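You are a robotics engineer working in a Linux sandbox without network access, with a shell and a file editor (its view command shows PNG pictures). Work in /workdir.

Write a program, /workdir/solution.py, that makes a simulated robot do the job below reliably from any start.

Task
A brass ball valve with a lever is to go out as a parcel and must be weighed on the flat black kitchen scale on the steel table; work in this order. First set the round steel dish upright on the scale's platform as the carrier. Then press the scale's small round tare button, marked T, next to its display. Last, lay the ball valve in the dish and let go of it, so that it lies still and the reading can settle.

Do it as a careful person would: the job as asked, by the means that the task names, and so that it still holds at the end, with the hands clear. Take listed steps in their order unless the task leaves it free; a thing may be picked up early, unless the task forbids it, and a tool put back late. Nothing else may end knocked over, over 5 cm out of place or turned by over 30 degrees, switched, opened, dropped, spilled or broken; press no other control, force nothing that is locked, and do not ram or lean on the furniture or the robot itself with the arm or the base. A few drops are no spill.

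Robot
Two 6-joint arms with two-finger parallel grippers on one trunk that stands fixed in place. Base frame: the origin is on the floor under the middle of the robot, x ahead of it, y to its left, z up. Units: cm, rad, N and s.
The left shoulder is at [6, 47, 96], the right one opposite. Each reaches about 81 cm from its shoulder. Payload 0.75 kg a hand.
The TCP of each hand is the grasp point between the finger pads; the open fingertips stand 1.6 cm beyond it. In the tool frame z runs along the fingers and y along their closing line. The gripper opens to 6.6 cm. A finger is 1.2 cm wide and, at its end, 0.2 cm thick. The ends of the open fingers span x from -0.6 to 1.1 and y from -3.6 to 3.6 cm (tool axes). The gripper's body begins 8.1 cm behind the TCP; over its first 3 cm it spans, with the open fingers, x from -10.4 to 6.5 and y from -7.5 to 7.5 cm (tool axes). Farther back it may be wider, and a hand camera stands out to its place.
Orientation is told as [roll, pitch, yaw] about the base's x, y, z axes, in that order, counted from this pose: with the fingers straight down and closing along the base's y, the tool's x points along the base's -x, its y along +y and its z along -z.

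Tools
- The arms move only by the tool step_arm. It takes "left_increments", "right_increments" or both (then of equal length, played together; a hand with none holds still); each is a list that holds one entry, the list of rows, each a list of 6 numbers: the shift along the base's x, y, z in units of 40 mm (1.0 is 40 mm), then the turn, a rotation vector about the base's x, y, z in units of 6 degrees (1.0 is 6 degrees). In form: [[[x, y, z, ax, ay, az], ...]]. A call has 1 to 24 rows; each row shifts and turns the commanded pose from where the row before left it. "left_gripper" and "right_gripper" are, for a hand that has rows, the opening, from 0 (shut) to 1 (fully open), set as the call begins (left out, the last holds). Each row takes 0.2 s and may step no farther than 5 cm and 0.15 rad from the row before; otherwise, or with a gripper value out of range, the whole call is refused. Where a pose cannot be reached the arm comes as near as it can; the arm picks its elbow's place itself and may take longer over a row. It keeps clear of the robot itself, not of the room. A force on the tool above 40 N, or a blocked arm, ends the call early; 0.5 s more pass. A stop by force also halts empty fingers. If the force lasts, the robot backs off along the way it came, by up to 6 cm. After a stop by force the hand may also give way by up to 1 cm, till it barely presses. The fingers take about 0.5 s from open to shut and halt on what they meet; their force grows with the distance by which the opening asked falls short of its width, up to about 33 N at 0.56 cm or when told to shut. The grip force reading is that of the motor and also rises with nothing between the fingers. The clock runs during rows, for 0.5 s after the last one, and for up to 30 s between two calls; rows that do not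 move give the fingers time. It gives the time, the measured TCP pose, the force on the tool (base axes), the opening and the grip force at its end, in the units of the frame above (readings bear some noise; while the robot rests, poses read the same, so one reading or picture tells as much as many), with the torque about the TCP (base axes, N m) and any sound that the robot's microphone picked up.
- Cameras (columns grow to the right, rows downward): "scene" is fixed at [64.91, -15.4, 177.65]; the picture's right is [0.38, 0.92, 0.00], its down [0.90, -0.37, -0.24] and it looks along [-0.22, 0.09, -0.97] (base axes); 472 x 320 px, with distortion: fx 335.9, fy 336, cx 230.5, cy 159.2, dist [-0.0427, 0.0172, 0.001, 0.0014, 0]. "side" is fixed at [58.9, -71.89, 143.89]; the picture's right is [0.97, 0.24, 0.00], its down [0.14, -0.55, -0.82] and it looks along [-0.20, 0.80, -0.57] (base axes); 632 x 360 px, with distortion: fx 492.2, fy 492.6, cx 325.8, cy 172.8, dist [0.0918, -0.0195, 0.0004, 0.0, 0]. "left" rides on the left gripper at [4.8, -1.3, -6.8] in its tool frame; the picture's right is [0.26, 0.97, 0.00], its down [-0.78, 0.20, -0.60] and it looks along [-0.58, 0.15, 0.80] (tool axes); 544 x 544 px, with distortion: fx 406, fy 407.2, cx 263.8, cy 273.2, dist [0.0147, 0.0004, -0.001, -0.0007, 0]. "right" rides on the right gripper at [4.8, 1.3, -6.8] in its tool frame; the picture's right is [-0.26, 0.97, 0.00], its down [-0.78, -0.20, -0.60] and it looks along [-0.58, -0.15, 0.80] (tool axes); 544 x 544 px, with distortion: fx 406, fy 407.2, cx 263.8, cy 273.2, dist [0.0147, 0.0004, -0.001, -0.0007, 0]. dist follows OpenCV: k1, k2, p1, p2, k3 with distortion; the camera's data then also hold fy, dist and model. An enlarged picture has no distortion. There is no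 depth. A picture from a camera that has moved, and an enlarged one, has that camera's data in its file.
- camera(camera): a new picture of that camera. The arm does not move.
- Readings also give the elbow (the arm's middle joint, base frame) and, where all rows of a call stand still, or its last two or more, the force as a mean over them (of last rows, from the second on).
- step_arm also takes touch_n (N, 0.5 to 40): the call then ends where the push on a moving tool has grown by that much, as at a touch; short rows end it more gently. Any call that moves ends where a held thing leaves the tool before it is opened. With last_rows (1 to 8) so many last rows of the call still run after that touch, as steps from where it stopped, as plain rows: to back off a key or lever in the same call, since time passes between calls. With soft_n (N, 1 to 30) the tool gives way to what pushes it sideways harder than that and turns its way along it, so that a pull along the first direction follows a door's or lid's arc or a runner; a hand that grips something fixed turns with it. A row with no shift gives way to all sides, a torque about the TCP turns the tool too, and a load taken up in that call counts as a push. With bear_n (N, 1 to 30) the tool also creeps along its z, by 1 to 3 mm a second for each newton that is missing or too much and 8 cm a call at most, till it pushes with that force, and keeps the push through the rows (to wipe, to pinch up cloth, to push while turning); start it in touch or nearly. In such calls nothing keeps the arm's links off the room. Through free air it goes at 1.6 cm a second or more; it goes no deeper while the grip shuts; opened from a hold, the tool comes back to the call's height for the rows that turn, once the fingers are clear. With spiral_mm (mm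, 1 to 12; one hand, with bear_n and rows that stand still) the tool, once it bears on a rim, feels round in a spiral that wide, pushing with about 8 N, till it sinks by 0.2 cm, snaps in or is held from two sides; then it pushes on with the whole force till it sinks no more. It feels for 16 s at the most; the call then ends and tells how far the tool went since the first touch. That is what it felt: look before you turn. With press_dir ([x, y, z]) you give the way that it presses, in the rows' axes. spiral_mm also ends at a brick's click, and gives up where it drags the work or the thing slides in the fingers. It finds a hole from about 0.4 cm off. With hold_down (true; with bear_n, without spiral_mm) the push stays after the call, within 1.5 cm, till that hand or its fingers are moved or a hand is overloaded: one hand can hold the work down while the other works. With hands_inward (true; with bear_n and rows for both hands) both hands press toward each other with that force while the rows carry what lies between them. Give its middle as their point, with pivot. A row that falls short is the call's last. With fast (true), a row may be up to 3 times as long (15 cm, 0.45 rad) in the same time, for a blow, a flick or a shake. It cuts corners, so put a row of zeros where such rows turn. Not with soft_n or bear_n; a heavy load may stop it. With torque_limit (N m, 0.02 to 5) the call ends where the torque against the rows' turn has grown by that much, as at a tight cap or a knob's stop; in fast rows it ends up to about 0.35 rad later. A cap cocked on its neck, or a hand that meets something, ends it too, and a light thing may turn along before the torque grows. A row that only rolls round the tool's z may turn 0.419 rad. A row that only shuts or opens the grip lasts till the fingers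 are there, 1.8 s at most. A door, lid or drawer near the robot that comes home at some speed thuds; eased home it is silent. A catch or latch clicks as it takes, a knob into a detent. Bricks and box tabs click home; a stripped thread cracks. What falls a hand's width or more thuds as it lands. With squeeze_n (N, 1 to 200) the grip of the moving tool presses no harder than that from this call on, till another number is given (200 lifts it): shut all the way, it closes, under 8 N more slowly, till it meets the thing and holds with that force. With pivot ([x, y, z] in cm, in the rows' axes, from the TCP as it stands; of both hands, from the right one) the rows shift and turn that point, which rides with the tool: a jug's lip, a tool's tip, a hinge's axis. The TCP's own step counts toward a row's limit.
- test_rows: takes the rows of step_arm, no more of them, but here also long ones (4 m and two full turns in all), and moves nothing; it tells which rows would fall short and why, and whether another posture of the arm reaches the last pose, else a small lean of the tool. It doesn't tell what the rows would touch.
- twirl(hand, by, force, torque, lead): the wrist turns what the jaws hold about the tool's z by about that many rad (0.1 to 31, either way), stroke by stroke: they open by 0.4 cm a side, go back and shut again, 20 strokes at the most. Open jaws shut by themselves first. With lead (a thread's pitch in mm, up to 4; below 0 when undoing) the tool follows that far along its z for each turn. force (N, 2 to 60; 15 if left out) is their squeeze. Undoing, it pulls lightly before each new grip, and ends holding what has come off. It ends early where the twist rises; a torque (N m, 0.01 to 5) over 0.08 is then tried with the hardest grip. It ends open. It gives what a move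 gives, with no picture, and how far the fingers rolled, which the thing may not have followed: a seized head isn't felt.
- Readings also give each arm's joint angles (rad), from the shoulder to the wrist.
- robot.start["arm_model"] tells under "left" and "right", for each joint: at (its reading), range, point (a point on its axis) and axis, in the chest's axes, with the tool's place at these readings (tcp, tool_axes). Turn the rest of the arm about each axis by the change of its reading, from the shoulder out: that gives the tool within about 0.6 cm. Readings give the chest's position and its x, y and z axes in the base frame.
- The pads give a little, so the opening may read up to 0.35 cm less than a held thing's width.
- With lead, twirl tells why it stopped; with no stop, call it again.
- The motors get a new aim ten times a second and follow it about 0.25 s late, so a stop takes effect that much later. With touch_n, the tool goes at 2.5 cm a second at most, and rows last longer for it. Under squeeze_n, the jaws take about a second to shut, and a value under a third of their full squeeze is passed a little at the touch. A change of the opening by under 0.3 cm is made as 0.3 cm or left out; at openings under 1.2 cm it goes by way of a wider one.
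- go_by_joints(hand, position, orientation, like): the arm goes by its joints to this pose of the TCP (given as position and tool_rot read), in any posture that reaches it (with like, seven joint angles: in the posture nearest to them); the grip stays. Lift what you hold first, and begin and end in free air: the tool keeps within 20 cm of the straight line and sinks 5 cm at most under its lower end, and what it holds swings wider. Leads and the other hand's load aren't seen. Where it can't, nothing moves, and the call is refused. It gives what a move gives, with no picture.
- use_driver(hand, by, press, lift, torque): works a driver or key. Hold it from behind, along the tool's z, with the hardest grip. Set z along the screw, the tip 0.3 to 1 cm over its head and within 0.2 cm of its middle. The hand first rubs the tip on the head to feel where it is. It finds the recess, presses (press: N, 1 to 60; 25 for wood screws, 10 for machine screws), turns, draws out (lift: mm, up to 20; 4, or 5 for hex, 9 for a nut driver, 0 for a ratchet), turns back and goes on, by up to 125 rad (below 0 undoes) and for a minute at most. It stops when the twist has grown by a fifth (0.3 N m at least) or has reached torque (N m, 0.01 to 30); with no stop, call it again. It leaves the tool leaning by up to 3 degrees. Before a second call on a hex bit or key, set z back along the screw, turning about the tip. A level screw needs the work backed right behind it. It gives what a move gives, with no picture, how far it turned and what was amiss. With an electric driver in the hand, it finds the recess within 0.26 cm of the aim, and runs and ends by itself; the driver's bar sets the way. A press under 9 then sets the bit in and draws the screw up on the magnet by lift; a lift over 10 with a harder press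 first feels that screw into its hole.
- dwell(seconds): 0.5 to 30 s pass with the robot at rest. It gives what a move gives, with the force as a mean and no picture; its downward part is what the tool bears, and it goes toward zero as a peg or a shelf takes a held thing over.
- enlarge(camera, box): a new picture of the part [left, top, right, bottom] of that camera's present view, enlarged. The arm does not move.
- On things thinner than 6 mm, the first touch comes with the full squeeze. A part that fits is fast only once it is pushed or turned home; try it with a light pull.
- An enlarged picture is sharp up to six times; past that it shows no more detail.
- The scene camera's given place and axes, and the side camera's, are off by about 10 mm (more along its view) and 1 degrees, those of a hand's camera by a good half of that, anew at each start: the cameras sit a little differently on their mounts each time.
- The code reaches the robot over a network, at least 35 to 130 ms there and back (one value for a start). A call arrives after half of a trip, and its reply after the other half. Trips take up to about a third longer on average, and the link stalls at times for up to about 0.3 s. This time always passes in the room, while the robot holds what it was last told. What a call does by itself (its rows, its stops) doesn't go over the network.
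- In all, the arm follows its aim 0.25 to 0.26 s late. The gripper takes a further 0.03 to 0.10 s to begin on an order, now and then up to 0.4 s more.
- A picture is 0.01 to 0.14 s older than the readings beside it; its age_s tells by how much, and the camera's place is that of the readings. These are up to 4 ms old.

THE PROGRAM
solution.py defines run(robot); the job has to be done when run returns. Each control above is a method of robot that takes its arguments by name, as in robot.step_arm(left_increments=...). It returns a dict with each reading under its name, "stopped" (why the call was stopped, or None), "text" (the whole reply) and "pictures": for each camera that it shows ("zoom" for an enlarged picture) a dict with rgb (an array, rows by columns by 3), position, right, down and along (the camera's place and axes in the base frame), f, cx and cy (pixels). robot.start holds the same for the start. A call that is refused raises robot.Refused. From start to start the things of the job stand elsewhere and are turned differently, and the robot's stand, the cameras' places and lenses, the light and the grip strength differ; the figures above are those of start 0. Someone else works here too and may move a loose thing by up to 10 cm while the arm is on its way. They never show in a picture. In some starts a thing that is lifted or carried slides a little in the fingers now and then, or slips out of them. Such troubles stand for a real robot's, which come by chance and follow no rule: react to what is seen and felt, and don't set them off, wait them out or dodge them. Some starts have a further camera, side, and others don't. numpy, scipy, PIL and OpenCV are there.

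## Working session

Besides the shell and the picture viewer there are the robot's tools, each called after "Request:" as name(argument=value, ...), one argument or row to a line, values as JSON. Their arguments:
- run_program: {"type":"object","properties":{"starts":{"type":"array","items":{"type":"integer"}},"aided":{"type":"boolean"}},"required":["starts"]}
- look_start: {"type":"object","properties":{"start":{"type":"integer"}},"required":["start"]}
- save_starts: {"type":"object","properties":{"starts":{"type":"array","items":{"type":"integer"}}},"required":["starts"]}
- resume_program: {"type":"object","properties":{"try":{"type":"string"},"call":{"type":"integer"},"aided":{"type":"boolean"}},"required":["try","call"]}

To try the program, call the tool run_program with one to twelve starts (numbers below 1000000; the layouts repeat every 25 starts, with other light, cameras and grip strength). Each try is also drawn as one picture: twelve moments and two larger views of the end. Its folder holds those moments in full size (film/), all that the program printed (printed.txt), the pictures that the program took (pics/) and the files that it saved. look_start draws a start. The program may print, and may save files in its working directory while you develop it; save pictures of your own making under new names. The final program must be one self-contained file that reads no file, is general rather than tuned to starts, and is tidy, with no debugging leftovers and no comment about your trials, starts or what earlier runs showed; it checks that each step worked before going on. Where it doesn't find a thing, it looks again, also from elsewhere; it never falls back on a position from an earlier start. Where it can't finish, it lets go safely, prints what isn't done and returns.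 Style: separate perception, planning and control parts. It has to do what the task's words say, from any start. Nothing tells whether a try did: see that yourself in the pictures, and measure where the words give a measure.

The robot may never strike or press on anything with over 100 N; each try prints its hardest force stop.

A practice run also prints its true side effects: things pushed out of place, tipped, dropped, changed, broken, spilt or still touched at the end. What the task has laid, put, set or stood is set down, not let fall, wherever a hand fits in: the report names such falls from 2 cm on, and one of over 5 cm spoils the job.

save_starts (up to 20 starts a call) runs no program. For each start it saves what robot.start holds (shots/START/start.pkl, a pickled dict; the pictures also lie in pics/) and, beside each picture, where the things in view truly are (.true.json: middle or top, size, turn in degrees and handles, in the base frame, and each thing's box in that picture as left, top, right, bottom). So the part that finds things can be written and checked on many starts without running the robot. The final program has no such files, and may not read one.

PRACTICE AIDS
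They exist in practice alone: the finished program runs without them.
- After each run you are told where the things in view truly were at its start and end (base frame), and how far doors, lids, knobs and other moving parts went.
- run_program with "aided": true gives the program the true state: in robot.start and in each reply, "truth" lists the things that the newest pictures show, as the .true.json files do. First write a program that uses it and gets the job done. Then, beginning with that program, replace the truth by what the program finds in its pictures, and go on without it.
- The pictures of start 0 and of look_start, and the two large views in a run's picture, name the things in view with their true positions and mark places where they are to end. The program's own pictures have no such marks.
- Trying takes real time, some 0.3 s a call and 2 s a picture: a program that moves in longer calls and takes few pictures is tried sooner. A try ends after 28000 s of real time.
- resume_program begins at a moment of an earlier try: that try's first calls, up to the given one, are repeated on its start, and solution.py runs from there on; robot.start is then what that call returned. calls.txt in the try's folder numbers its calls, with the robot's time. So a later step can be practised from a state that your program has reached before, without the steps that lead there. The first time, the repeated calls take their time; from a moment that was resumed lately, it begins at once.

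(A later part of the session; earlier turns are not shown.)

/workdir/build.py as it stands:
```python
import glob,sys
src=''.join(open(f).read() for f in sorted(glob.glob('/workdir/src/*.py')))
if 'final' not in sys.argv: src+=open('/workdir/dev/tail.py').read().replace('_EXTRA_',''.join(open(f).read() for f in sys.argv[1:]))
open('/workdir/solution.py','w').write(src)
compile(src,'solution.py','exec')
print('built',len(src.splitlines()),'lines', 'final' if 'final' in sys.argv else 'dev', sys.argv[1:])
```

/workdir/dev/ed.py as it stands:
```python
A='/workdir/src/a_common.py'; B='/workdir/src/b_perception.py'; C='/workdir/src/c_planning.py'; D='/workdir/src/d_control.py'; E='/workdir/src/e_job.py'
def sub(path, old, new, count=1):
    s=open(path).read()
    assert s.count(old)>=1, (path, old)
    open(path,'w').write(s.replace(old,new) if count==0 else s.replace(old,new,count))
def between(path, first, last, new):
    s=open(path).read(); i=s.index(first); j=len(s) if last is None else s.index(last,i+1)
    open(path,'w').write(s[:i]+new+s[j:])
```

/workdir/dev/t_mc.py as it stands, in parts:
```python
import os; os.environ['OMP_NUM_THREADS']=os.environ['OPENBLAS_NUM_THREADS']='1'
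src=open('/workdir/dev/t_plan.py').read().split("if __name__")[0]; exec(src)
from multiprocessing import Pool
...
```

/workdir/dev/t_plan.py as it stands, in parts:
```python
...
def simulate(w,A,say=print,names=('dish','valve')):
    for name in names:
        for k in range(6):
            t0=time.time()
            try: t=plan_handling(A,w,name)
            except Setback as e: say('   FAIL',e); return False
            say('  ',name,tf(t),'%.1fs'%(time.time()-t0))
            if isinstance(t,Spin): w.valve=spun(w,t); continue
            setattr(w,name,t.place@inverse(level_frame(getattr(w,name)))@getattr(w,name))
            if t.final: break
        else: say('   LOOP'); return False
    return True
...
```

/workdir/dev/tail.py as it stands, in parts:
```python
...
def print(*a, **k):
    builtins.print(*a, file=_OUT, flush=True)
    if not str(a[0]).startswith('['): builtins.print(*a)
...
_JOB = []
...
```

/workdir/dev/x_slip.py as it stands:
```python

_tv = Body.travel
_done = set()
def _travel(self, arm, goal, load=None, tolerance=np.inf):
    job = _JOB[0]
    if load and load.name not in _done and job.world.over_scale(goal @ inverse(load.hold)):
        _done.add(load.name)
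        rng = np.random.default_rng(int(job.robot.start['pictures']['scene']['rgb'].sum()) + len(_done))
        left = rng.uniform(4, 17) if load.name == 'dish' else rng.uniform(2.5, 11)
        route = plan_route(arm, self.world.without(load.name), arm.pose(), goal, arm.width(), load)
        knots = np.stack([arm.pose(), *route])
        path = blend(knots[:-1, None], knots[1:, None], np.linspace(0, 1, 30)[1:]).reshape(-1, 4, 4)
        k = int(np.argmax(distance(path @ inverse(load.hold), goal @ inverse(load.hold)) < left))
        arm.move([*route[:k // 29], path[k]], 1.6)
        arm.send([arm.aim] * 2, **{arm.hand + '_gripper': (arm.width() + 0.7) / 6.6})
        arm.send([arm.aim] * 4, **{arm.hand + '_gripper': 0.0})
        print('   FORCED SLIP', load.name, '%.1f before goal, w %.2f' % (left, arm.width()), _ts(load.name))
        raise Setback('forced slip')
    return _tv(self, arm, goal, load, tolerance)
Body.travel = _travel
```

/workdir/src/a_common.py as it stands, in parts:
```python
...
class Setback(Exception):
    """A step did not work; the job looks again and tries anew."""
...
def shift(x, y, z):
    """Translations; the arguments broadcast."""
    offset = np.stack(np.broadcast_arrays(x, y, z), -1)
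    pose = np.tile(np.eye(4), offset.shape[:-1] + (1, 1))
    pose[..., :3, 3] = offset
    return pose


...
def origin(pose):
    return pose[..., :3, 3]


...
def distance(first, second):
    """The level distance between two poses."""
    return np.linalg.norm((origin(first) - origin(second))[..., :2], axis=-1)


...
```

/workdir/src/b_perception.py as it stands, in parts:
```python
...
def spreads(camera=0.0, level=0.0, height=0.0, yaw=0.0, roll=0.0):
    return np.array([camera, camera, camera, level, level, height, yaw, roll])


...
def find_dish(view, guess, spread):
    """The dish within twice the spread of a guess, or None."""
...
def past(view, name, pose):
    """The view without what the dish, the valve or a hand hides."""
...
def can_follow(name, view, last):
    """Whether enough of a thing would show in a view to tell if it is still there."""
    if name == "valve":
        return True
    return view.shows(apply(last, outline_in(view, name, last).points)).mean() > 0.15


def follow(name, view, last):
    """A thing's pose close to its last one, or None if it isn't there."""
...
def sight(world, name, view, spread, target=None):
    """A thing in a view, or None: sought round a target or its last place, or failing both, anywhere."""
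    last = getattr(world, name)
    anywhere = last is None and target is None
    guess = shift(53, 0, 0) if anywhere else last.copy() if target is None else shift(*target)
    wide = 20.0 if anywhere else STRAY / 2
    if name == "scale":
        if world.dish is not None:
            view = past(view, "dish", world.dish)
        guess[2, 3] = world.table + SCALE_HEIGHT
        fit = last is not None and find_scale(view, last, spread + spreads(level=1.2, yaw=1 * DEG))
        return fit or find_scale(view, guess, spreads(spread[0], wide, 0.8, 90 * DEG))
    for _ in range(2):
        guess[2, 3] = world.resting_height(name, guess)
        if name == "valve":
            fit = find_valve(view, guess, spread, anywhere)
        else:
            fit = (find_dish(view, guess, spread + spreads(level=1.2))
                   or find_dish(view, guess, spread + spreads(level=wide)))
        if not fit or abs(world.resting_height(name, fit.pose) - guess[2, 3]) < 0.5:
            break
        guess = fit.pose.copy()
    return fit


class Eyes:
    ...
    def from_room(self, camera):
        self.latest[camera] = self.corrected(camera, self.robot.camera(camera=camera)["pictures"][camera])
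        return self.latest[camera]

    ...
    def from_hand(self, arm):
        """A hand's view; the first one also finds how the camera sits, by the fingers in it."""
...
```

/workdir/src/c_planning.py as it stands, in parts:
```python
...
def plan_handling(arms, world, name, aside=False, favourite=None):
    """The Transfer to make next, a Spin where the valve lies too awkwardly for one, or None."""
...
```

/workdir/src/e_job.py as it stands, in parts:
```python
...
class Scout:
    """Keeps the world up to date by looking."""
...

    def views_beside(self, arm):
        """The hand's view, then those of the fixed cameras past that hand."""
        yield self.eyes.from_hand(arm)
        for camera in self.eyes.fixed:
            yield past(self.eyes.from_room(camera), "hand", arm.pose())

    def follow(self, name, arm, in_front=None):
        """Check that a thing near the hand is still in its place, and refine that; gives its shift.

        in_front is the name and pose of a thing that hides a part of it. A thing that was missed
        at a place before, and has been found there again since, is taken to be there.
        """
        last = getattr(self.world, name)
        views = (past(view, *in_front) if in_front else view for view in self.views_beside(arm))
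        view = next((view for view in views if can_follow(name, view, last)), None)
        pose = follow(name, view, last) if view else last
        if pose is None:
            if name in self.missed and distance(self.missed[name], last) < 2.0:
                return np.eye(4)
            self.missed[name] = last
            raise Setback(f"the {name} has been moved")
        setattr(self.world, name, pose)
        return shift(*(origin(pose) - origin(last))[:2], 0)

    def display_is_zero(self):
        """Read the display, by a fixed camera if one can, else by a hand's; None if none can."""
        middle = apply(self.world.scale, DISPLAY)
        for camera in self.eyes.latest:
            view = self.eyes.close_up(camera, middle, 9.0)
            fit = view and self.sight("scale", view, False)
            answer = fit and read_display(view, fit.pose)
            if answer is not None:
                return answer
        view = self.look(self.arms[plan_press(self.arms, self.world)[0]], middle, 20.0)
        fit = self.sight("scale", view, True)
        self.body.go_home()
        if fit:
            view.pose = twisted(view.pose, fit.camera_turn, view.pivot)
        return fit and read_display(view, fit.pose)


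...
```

```bash
cd /workdir && python - <<'E'
exec(open('dev/ed.py').read())
sub(B,'''            fit = (find_dish(view, guess, spread + spreads(level=1.2))
                   or find_dish(view, guess, spread + spreads(level=wide)))
''','''            fit = not anywhere and find_dish(view, guess, spread + spreads(level=1.2))
            fit = fit or find_dish(view, guess, spread + spreads(level=wide))
''')
between(E,'    def views_beside(self','    def display_is_zero','''    def follow(self, name, arm, in_front=None):
        """Check that a thing near the hand is still in its place, and refine that; gives its shift.

        in_front is the name and pose of a thing that hides a part of it. Where the hand sees too
        little, a fixed camera does the check. A thing that was missed at a place before, and has
        been found there again since, is taken to be there.
        """
        last = getattr(self.world, name)
        for camera in (arm.hand, *self.eyes.fixed):
            view = self.eyes.past_hand(camera, arm)
            view = past(view, *in_front) if in_front else view
            if can_follow(name, view, last):
                pose = follow(name, view, last)
                if pose is None and not distance(self.missed.get(name, FAR_AWAY), last) < 2.0:
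                    self.missed[name] = last
                    raise Setback(f"the {name} has been moved")
                if pose is not None and camera == arm.hand:
                    setattr(self.world, name, pose)
                break
        return shift(*(origin(getattr(self.world, name)) - origin(last))[:2], 0)

''')
sub(E,'''                if pose is None and not distance(self.missed.get(name, FAR_AWAY), last) < 2.0:
''','''                if pose is None and (name not in self.missed or distance(self.missed[name], last) > 2):
''')
s=open(B).read()
s+='''
    def past_hand(self, camera, arm):
        """The view of a hand's own camera or of a fixed one, without what that hand hides."""
        if camera == arm.hand:
            return self.from_hand(arm)
        return past(self.from_room(camera), "hand", arm.pose())
'''
open(B,'w').write(s)
s=open('dev/t_plan.py').read()
s=s.replace("""            try: t=plan_handling(A,w,name)
            except Setback as e: say('   FAIL',e); return False
""","""            t=plan_handling(A,w,name)
            if not t: say('   FAIL'); return False
""")
open('dev/t_plan.py','w').write(s)
E
cat > dev/x_hover.py <<'E'

_fo = Scout.follow
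def _follow(self, name, arm, in_front=None):
    if in_front:
        for c in self.eyes.fixed: _JOB[0].robot.camera(camera=c)
        print('[%d] HOVER %s %s' % (_JOB[0].robot.n, name, arm.hand))
    return _fo(self, name, arm, in_front)
Scout.follow = _follow
E
sed -i 's/rng.uniform(2.5, 11)/rng.uniform(5.5, 12)/; s/rng.uniform(4, 17)/rng.uniform(6, 14)/' dev/x_slip.py
python build.py dev/x_slip.py dev/x_hover.py
```

```text
built 1824 lines dev ['dev/x_slip.py', 'dev/x_hover.py']
```

Request:
run_program(
  starts=[145,139,126,127,128,130,131,134],
  aided=true,
)

```text
start 145: the program ran to its end; ended at 337 s after 181 calls; force stops 0; side effects: none; picture: runs/016_start145/film.png
truly, at the start (base frame, cm): steel parts dish middle [49.2, -5.0, 87.1], turned -159.0 degrees; kitchen scale pan top [53.8, 27.4, 86.8], turned -90.0 degrees; kitchen scale tare button middle [43.4, 21.9, 86.9], slid to -0.0 (shut 0.0, open 0.2); ball valve middle [64.0, 8.9, 87.2], turned 2.0 degrees; copper elbow middle [46.0, -70.0, 86.2], turned -160.0 degrees; safety goggles middle [44.0, -48.0, 88.7], turned -70.0 degrees; hose clip middle [62.0, -62.0, 85.6], turned 70.0 degrees; lab beaker middle [59.8, -50.0, 89.7], turned 0.0 degrees; kitchen scale middle [52.0, 27.4, 85.9], turned -90.0 degrees; stirring rod middle [50.0, -36.5, 85.3], turned 4.0 degrees; washer middle [63.9, -86.2, 85.5], turned 0.0 degrees; parts bin middle [66.0, -86.0, 91.2], turned -90.0 degrees; fluxed brass coupling middle [70.0, -56.0, 86.4], turned 15.0 degrees; washer middle [64.0, -89.0, 85.5], turned 0.0 degrees; washer middle [67.0, -89.0, 85.5], turned 0.0 degrees; ball valve lever middle [65.5, 8.9, 89.8], turned to 0.0 degrees (shut 90.0, open 0.0)
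truly, at the end (base frame, cm): steel parts dish middle [53.6, 28.1, 88.9], turned -137.0 degrees; kitchen scale pan top [53.8, 27.4, 86.8], turned -90.0 degrees; kitchen scale tare button middle [43.4, 21.9, 86.9], slid to -0.0 (shut 0.0, open 0.2); ball valve middle [54.7, 28.2, 89.8], turned 21.0 degrees; safety goggles middle [44.0, -48.0, 88.7], turned -70.0 degrees; stirring rod middle [50.0, -36.5, 85.3], turned 4.0 degrees; kitchen scale middle [52.0, 27.4, 85.9], turned -90.0 degrees; ball valve lever middle [57.0, 26.4, 89.1], turned to 0.0 degrees (shut 90.0, open 0.0); lab beaker middle [59.8, -50.0, 89.7], turned 0.0 degrees
truly, parts that move: kitchen scale tare button slides from 0 (shut) to 2 (open) mm: -0 at the start, -0 to 1.3 on the way, -0 at the end; ball valve lever turns from 90 (shut) to 0 (open) degrees: 0 at the start, 0 to 0 on the way, 0 at the end
Setback: the dish has been moved
   FORCED SLIP dish 12.4 before goal, w 0.00 | true [52.1, 14.8, 88.0] yaw -148.0 tilt 13
Setback: forced slip
Setback: the dish is no longer where it was seen
Setback: the dish has been moved
   !! heard 124 click
   FORCED SLIP valve 12.0 before goal, w 0.00 | true [60.8, 12.6, 86.6] yaw 16.0 tilt 105
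Setback: forced slip
Done: the valve lies in the dish on the tared scale.
calls 181 clock 336.6 stops 0

start 139: the program ran to its end; ended at 315 s after 181 calls; force stops 0; side effects: none; picture: runs/016_start139/film.png
truly, at the start (base frame, cm): steel parts dish middle [40.3, 1.0, 87.1], turned 172.0 degrees; kitchen scale pan top [53.8, 19.0, 86.8], turned -90.0 degrees; kitchen scale tare button middle [43.4, 13.5, 86.9], slid to -0.0 (shut 0.0, open 0.2); ball valve middle [55.5, -11.1, 87.2], turned -33.0 degrees; ball valve lever middle [56.8, -11.9, 89.8], turned to 0.0 degrees (shut 90.0, open 0.0); kitchen scale middle [52.0, 19.0, 85.9], turned -90.0 degrees; stirring rod middle [50.0, -31.5, 85.3], turned 4.0 degrees; safety goggles middle [44.0, -43.0, 88.7], turned -70.0 degrees; washing-up liquid middle [72.0, -25.0, 96.2], turned -90.0 degrees
truly, at the end (base frame, cm): steel parts dish middle [53.2, 17.8, 88.9], turned 159.0 degrees; kitchen scale pan top [53.8, 19.0, 86.8], turned -90.0 degrees; kitchen scale tare button middle [43.4, 13.5, 86.9], slid to -0.0 (shut 0.0, open 0.2); ball valve middle [53.3, 17.8, 90.4], turned -80.0 degrees; safety goggles middle [44.0, -43.0, 88.7], turned -70.0 degrees; stirring rod middle [50.0, -31.5, 85.3], turned 4.0 degrees; ball valve lever middle [53.6, 16.3, 93.0], turned to 0.0 degrees (shut 90.0, open 0.0); kitchen scale middle [52.0, 19.0, 85.9], turned -90.0 degrees; lab beaker middle [59.8, -45.0, 89.7], turned 0.0 degrees; copper elbow middle [46.0, -65.0, 86.2], turned -160.0 degrees
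truly, parts that move: kitchen scale tare button slides from 0 (shut) to 2 (open) mm: -0 at the start, -0 to 2 on the way, -0 at the end; ball valve lever turns from 90 (shut) to 0 (open) degrees: 0 at the start, 0 to 0 on the way, 0 at the end
Setback: the dish has been moved
   FORCED SLIP dish 6.9 before goal, w 0.36 | true [50.9, 12.0, 89.1] yaw 168.0 tilt 5
Setback: forced slip
   !! heard 84 click
   !! heard 122 click
   FORCED SLIP valve 9.9 before goal, w 0.00 | true [33.5, 8.4, 87.2] yaw -81.0 tilt 0
Setback: forced slip
   !! heard 140 click
Done: the valve lies in the dish on the tared scale.
calls 181 clock 314.7 stops 0

start 126: the program ran to its end; ended at 307 s after 172 calls; force stops 0; side effects: none; picture: runs/016_start126/film.png
truly, at the start (base frame, cm): steel parts dish middle [40.8, -11.1, 87.1], turned 55.0 degrees; kitchen scale pan top [53.8, 13.4, 86.8], turned -90.0 degrees; kitchen scale tare button middle [43.4, 7.9, 86.9], slid to -0.0 (shut 0.0, open 0.2); ball valve middle [65.5, -14.4, 87.2], turned 15.0 degrees; kitchen scale middle [52.0, 13.4, 85.9], turned -90.0 degrees; ball valve lever middle [66.9, -14.0, 89.8], turned to 0.0 degrees (shut 90.0, open 0.0); stirring rod middle [50.0, -46.5, 85.3], turned 4.0 degrees; washing-up liquid middle [72.0, -30.6, 96.2], turned -90.0 degrees
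truly, at the end (base frame, cm): steel parts dish middle [53.8, 14.0, 88.9], turned 64.0 degrees; kitchen scale pan top [53.8, 13.4, 86.8], turned -90.0 degrees; kitchen scale tare button middle [43.4, 7.9, 86.9], slid to -0.0 (shut 0.0, open 0.2); ball valve middle [55.0, 13.8, 90.4], turned -11.0 degrees; stirring rod middle [50.0, -46.5, 85.3], turned 4.0 degrees; safety goggles middle [44.0, -58.0, 88.7], turned -70.0 degrees; ball valve lever middle [56.4, 13.5, 93.0], turned to 0.0 degrees (shut 90.0, open 0.0); kitchen scale middle [52.0, 13.4, 85.9], turned -90.0 degrees
truly, parts that move: kitchen scale tare button slides from 0 (shut) to 2 (open) mm: -0 at the start, -0 to 2 on the way, -0 at the end; ball valve lever turns from 90 (shut) to 0 (open) degrees: 0 at the start, 0 to 0 on the way, 0 at the end
Setback: the dish has been moved
   FORCED SLIP dish 8.9 before goal, w 0.00 | true [48.5, 6.9, 88.9] yaw 54.0 tilt 0
Setback: forced slip
   !! heard 55 click
   !! heard 86 click
   FORCED SLIP valve 10.2 before goal, w 0.00 | true [48.3, 6.2, 89.0] yaw -17.0 tilt 0
Setback: forced slip
Done: the valve lies in the dish on the tared scale.
calls 172 clock 307.0 stops 0

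start 127: the program ran to its end; ended at 237 s after 134 calls; force stops 0; side effects: none; picture: runs/016_start127/film.png
truly, at the start (base frame, cm): steel parts dish middle [38.7, -8.0, 87.1], turned -115.0 degrees; kitchen scale pan top [53.8, 23.4, 86.8], turned -90.0 degrees; kitchen scale tare button middle [43.4, 17.9, 86.9], slid to -0.0 (shut 0.0, open 0.2); ball valve middle [61.6, 7.3, 87.2], turned -44.0 degrees; kitchen scale middle [52.0, 23.4, 85.9], turned -90.0 degrees; ball valve lever middle [62.7, 6.3, 89.8], turned to 0.0 degrees (shut 90.0, open 0.0); stirring rod middle [50.0, -41.5, 85.3], turned 4.0 degrees; washing-up liquid middle [72.0, -20.6, 96.2], turned -90.0 degrees
truly, at the end (base frame, cm): steel parts dish middle [53.4, 23.2, 88.9], turned -125.0 degrees; kitchen scale pan top [53.8, 23.4, 86.8], turned -90.0 degrees; kitchen scale tare button middle [43.4, 17.9, 86.9], slid to -0.0 (shut 0.0, open 0.2); ball valve middle [53.6, 23.4, 89.8], turned -31.0 degrees; safety goggles middle [44.0, -53.0, 88.7], turned -70.0 degrees; stirring rod middle [50.0, -41.5, 85.3], turned 4.0 degrees; kitchen scale middle [52.0, 23.4, 85.9], turned -90.0 degrees; ball valve lever middle [56.2, 24.8, 89.0], turned to 1.3 degrees (shut 90.0, open 0.0); lab beaker middle [59.8, -55.0, 89.7], turned 0.0 degrees
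truly, parts that move: kitchen scale tare button slides from 0 (shut) to 2 (open) mm: -0 at the start, -0 to 2 on the way, -0 at the end; ball valve lever turns from 90 (shut) to 0 (open) degrees: 0 at the start, 0 to 1.3 on the way, 1.3 at the end
   FORCED SLIP dish 10.3 before goal, w 0.30 | true [49.0, 13.5, 88.7] yaw -123.0 tilt 12
Setback: forced slip
   !! heard 81 click
   !! heard 97 thud
   FORCED SLIP valve 11.0 before goal, w 0.00 | true [48.0, 3.9, 86.6] yaw -27.0 tilt 105
Setback: forced slip
Done: the valve lies in the dish on the tared scale.
calls 134 clock 236.6 stops 0

start 128: the program ran to its end; ended at 545 s after 306 calls; force stops 2, the hardest at 40 N; side effects: none; picture: runs/016_start128/film.png
truly, at the start (base frame, cm): steel parts dish middle [41.3, -21.8, 87.1], turned -22.0 degrees; kitchen scale pan top [58.8, 8.0, 86.8], turned -90.0 degrees; kitchen scale tare button middle [48.4, 2.5, 86.9], slid to -0.0 (shut 0.0, open 0.2); ball valve middle [75.0, -17.4, 87.2], turned 46.0 degrees; stirring rod middle [50.0, -46.5, 85.3], turned 4.0 degrees; kitchen scale middle [57.0, 8.0, 85.9], turned -90.0 degrees; safety goggles middle [44.0, -58.0, 88.7], turned -70.0 degrees; lab beaker middle [59.8, -60.0, 89.7], turned 0.0 degrees; washing-up liquid middle [77.0, -36.0, 96.2], turned -90.0 degrees
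truly, at the end (base frame, cm): steel parts dish middle [58.7, 7.5, 88.9], turned 32.0 degrees; kitchen scale pan top [58.8, 8.0, 86.8], turned -90.0 degrees; kitchen scale tare button middle [48.4, 2.5, 86.9], slid to -0.0 (shut 0.0, open 0.2); ball valve middle [59.6, 7.1, 89.8], turned -30.0 degrees; stirring rod middle [50.0, -46.5, 85.3], turned 4.0 degrees; safety goggles middle [44.0, -58.0, 88.7], turned -70.0 degrees; kitchen scale middle [57.0, 8.0, 85.9], turned -90.0 degrees
truly, parts that move: kitchen scale tare button slides from 0 (shut) to 2 (open) mm: -0 at the start, -0 to 2 on the way, -0 at the end; ball valve lever turns from 90 (shut) to 0 (open) degrees: 0 at the start, 0 to 0.5 on the way, 0.5 at the end
Setback: the dish has been moved
   FORCED SLIP dish 7.8 before goal, w 0.21 | true [53.7, 3.0, 89.1] yaw -5.0 tilt 3
Setback: forced slip
   !! heard 117 click
   FORCED SLIP valve 6.8 before goal, w 0.00 | true [57.7, 6.8, 89.8] yaw 25.0 tilt 105
Setback: forced slip
Setback: the fingers did not shut on the valve as they should
Setback: the valve has been moved
   !! heard 239 click
Done: the valve lies in the dish on the tared scale.
calls 306 clock 545.2 stops 2

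start 130: the program ran to its end; ended at 328 s after 186 calls; force stops 0; side effects: none; picture: runs/016_start130/film.png
truly, at the start (base frame, cm): steel parts dish middle [38.1, -20.4, 87.1], turned 18.0 degrees; kitchen scale pan top [49.8, 13.0, 86.8], turned -90.0 degrees; kitchen scale tare button middle [39.4, 7.5, 86.9], slid to -0.0 (shut 0.0, open 0.2); ball valve middle [61.4, -9.7, 87.2], turned -156.0 degrees; kitchen scale middle [48.0, 13.0, 85.9], turned -90.0 degrees; stirring rod middle [50.0, -41.5, 85.3], turned 4.0 degrees; ball valve lever middle [60.0, -10.3, 89.8], turned to 0.0 degrees (shut 90.0, open 0.0); washing-up liquid middle [68.0, -31.0, 96.2], turned -90.0 degrees; safety goggles middle [44.0, -53.0, 88.7], turned -70.0 degrees; lab beaker middle [59.8, -55.0, 89.7], turned 0.0 degrees
truly, at the end (base frame, cm): steel parts dish middle [49.8, 13.2, 88.9], turned 29.0 degrees; kitchen scale pan top [49.8, 13.0, 86.8], turned -90.0 degrees; kitchen scale tare button middle [39.4, 7.5, 86.9], slid to -0.0 (shut 0.0, open 0.2); ball valve middle [50.9, 13.1, 90.4], turned 170.0 degrees; safety goggles middle [44.0, -53.0, 88.7], turned -70.0 degrees; ball valve lever middle [49.4, 13.3, 93.0], turned to 0.0 degrees (shut 90.0, open 0.0); stirring rod middle [50.0, -41.5, 85.3], turned 4.0 degrees; kitchen scale middle [48.0, 13.0, 85.9], turned -90.0 degrees; washing-up liquid middle [68.0, -31.0, 96.2], turned -90.0 degrees; lab beaker middle [59.8, -55.0, 89.7], turned 0.0 degrees
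truly, parts that move: kitchen scale tare button slides from 0 (shut) to 2 (open) mm: -0 at the start, -0 to 2 on the way, -0 at the end; ball valve lever turns from 90 (shut) to 0 (open) degrees: 0 at the start, 0 to 0 on the way, 0 at the end
   FORCED SLIP dish 7.8 before goal, w 0.36 | true [47.6, 6.1, 89.1] yaw 25.0 tilt 4
Setback: forced slip
   !! heard 106 click
   FORCED SLIP valve 8.6 before goal, w 0.00 | true [35.4, -5.7, 87.2] yaw 164.0 tilt 0
Setback: forced slip
Done: the valve lies in the dish on the tared scale.
calls 186 clock 327.4 stops 0

start 131: the program ran to its end; ended at 309 s after 180 calls; force stops 0; side effects: none; picture: runs/016_start131/film.png
truly, at the start (base frame, cm): steel parts dish middle [48.3, -4.9, 87.1], turned 131.0 degrees; kitchen scale pan top [53.8, 15.6, 86.8], turned -90.0 degrees; kitchen scale tare button middle [43.4, 10.1, 86.9], slid to -0.0 (shut 0.0, open 0.2); ball valve middle [66.3, -13.3, 87.2], turned -120.0 degrees; kitchen scale middle [52.0, 15.6, 85.9], turned -90.0 degrees; ball valve lever middle [65.6, -14.6, 89.8], turned to 0.0 degrees (shut 90.0, open 0.0); stirring rod middle [50.0, -46.5, 85.3], turned 4.0 degrees; washing-up liquid middle [72.0, -28.4, 96.2], turned -90.0 degrees
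truly, at the end (base frame, cm): steel parts dish middle [54.6, 14.4, 88.9], turned 138.0 degrees; kitchen scale pan top [53.8, 15.6, 86.8], turned -90.0 degrees; kitchen scale tare button middle [43.4, 10.1, 86.9], slid to -0.0 (shut 0.0, open 0.2); ball valve middle [55.1, 14.2, 89.8], turned -71.0 degrees; stirring rod middle [50.0, -46.5, 85.3], turned 4.0 degrees; safety goggles middle [44.0, -58.0, 88.7], turned -70.0 degrees; kitchen scale middle [52.0, 15.6, 85.9], turned -90.0 degrees; ball valve lever middle [57.9, 13.6, 89.1], turned to 0.1 degrees (shut 90.0, open 0.0)
truly, parts that move: kitchen scale tare button slides from 0 (shut) to 2 (open) mm: -0 at the start, -0 to 2 on the way, -0 at the end; ball valve lever turns from 90 (shut) to 0 (open) degrees: 0 at the start, 0 to 0.1 on the way, 0.1 at the end
   FORCED SLIP dish 8.7 before goal, w 0.37 | true [51.8, 7.0, 89.2] yaw 136.0 tilt 6
Setback: forced slip
   !! heard 80 click
   FORCED SLIP valve 5.5 before goal, w 0.00 | true [51.9, 13.4, 89.8] yaw -57.0 tilt 105
Setback: forced slip
Done: the valve lies in the dish on the tared scale.
calls 180 clock 308.6 stops 0

start 134: the program ran to its end; ended at 315 s after 181 calls; force stops 0; side effects: none; picture: runs/016_start134/film.png
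truly, at the start (base frame, cm): steel parts dish middle [49.0, -17.3, 87.1], turned -138.0 degrees; kitchen scale pan top [53.8, 8.0, 86.8], turned -90.0 degrees; kitchen scale tare button middle [43.4, 2.5, 86.9], slid to -0.0 (shut 0.0, open 0.2); ball valve middle [71.2, -18.6, 87.2], turned -136.0 degrees; kitchen scale middle [52.0, 8.0, 85.9], turned -90.0 degrees; ball valve lever middle [70.1, -19.6, 89.8], turned to 0.0 degrees (shut 90.0, open 0.0); washing-up liquid middle [72.0, -36.0, 96.2], turned -90.0 degrees; stirring rod middle [50.0, -56.5, 85.3], turned 4.0 degrees
truly, at the end (base frame, cm): steel parts dish middle [53.9, 8.6, 88.9], turned -100.0 degrees; kitchen scale pan top [53.8, 8.1, 86.8], turned -91.0 degrees; kitchen scale tare button middle [43.4, 2.8, 86.9], slid to -0.0 (shut 0.0, open 0.2); ball valve middle [54.0, 8.3, 90.4], turned -61.0 degrees; ball valve lever middle [54.8, 7.0, 93.0], turned to 0.0 degrees (shut 90.0, open 0.0); stirring rod middle [50.0, -56.5, 85.3], turned 4.0 degrees; kitchen scale middle [52.0, 8.2, 85.9], turned -91.0 degrees; safety goggles middle [44.0, -68.0, 88.7], turned -70.0 degrees
truly, parts that move: kitchen scale tare button slides from 0 (shut) to 2 (open) mm: -0 at the start, -0 to 2 on the way, -0 at the end; ball valve lever turns from 90 (shut) to 0 (open) degrees: 0 at the start, 0 to 0 on the way, 0 at the end
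   FORCED SLIP dish 13.2 before goal, w 0.00 | true [46.4, -5.3, 87.5] yaw -102.0 tilt 5
Setback: forced slip
   !! heard 103 click
Setback: the right arm was held up: stopped in row 12 (right hand): the held thing left the tool; the commanded pose is now the measured one
Done: the valve lies in the dish on the tared scale.
calls 181 clock 314.6 stops 1
```

```bash
cd /workdir && ls && wc -l src/*.py && cat build.py
```

```text
build.py
dev
mont.py
pics
runs
shots
solution.py
src
src_run009
src_run012
start0
tab.py
truth.py
v
  142 src/a_common.py
  594 src/b_perception.py
  503 src/c_planning.py
  165 src/d_control.py
  298 src/e_job.py
 1702 total
import glob,sys
src=''.join(open(f).read() for f in sorted(glob.glob('/workdir/src/*.py')))
if 'final' not in sys.argv: src+=open('/workdir/dev/tail.py').read().replace('_EXTRA_',''.join(open(f).read() for f in sys.argv[1:]))
open('/workdir/solution.py','w').write(src)
compile(src,'solution.py','exec')
print('built',len(src.splitlines()),'lines', 'final' if 'final' in sys.argv else 'dev', sys.argv[1:])
```

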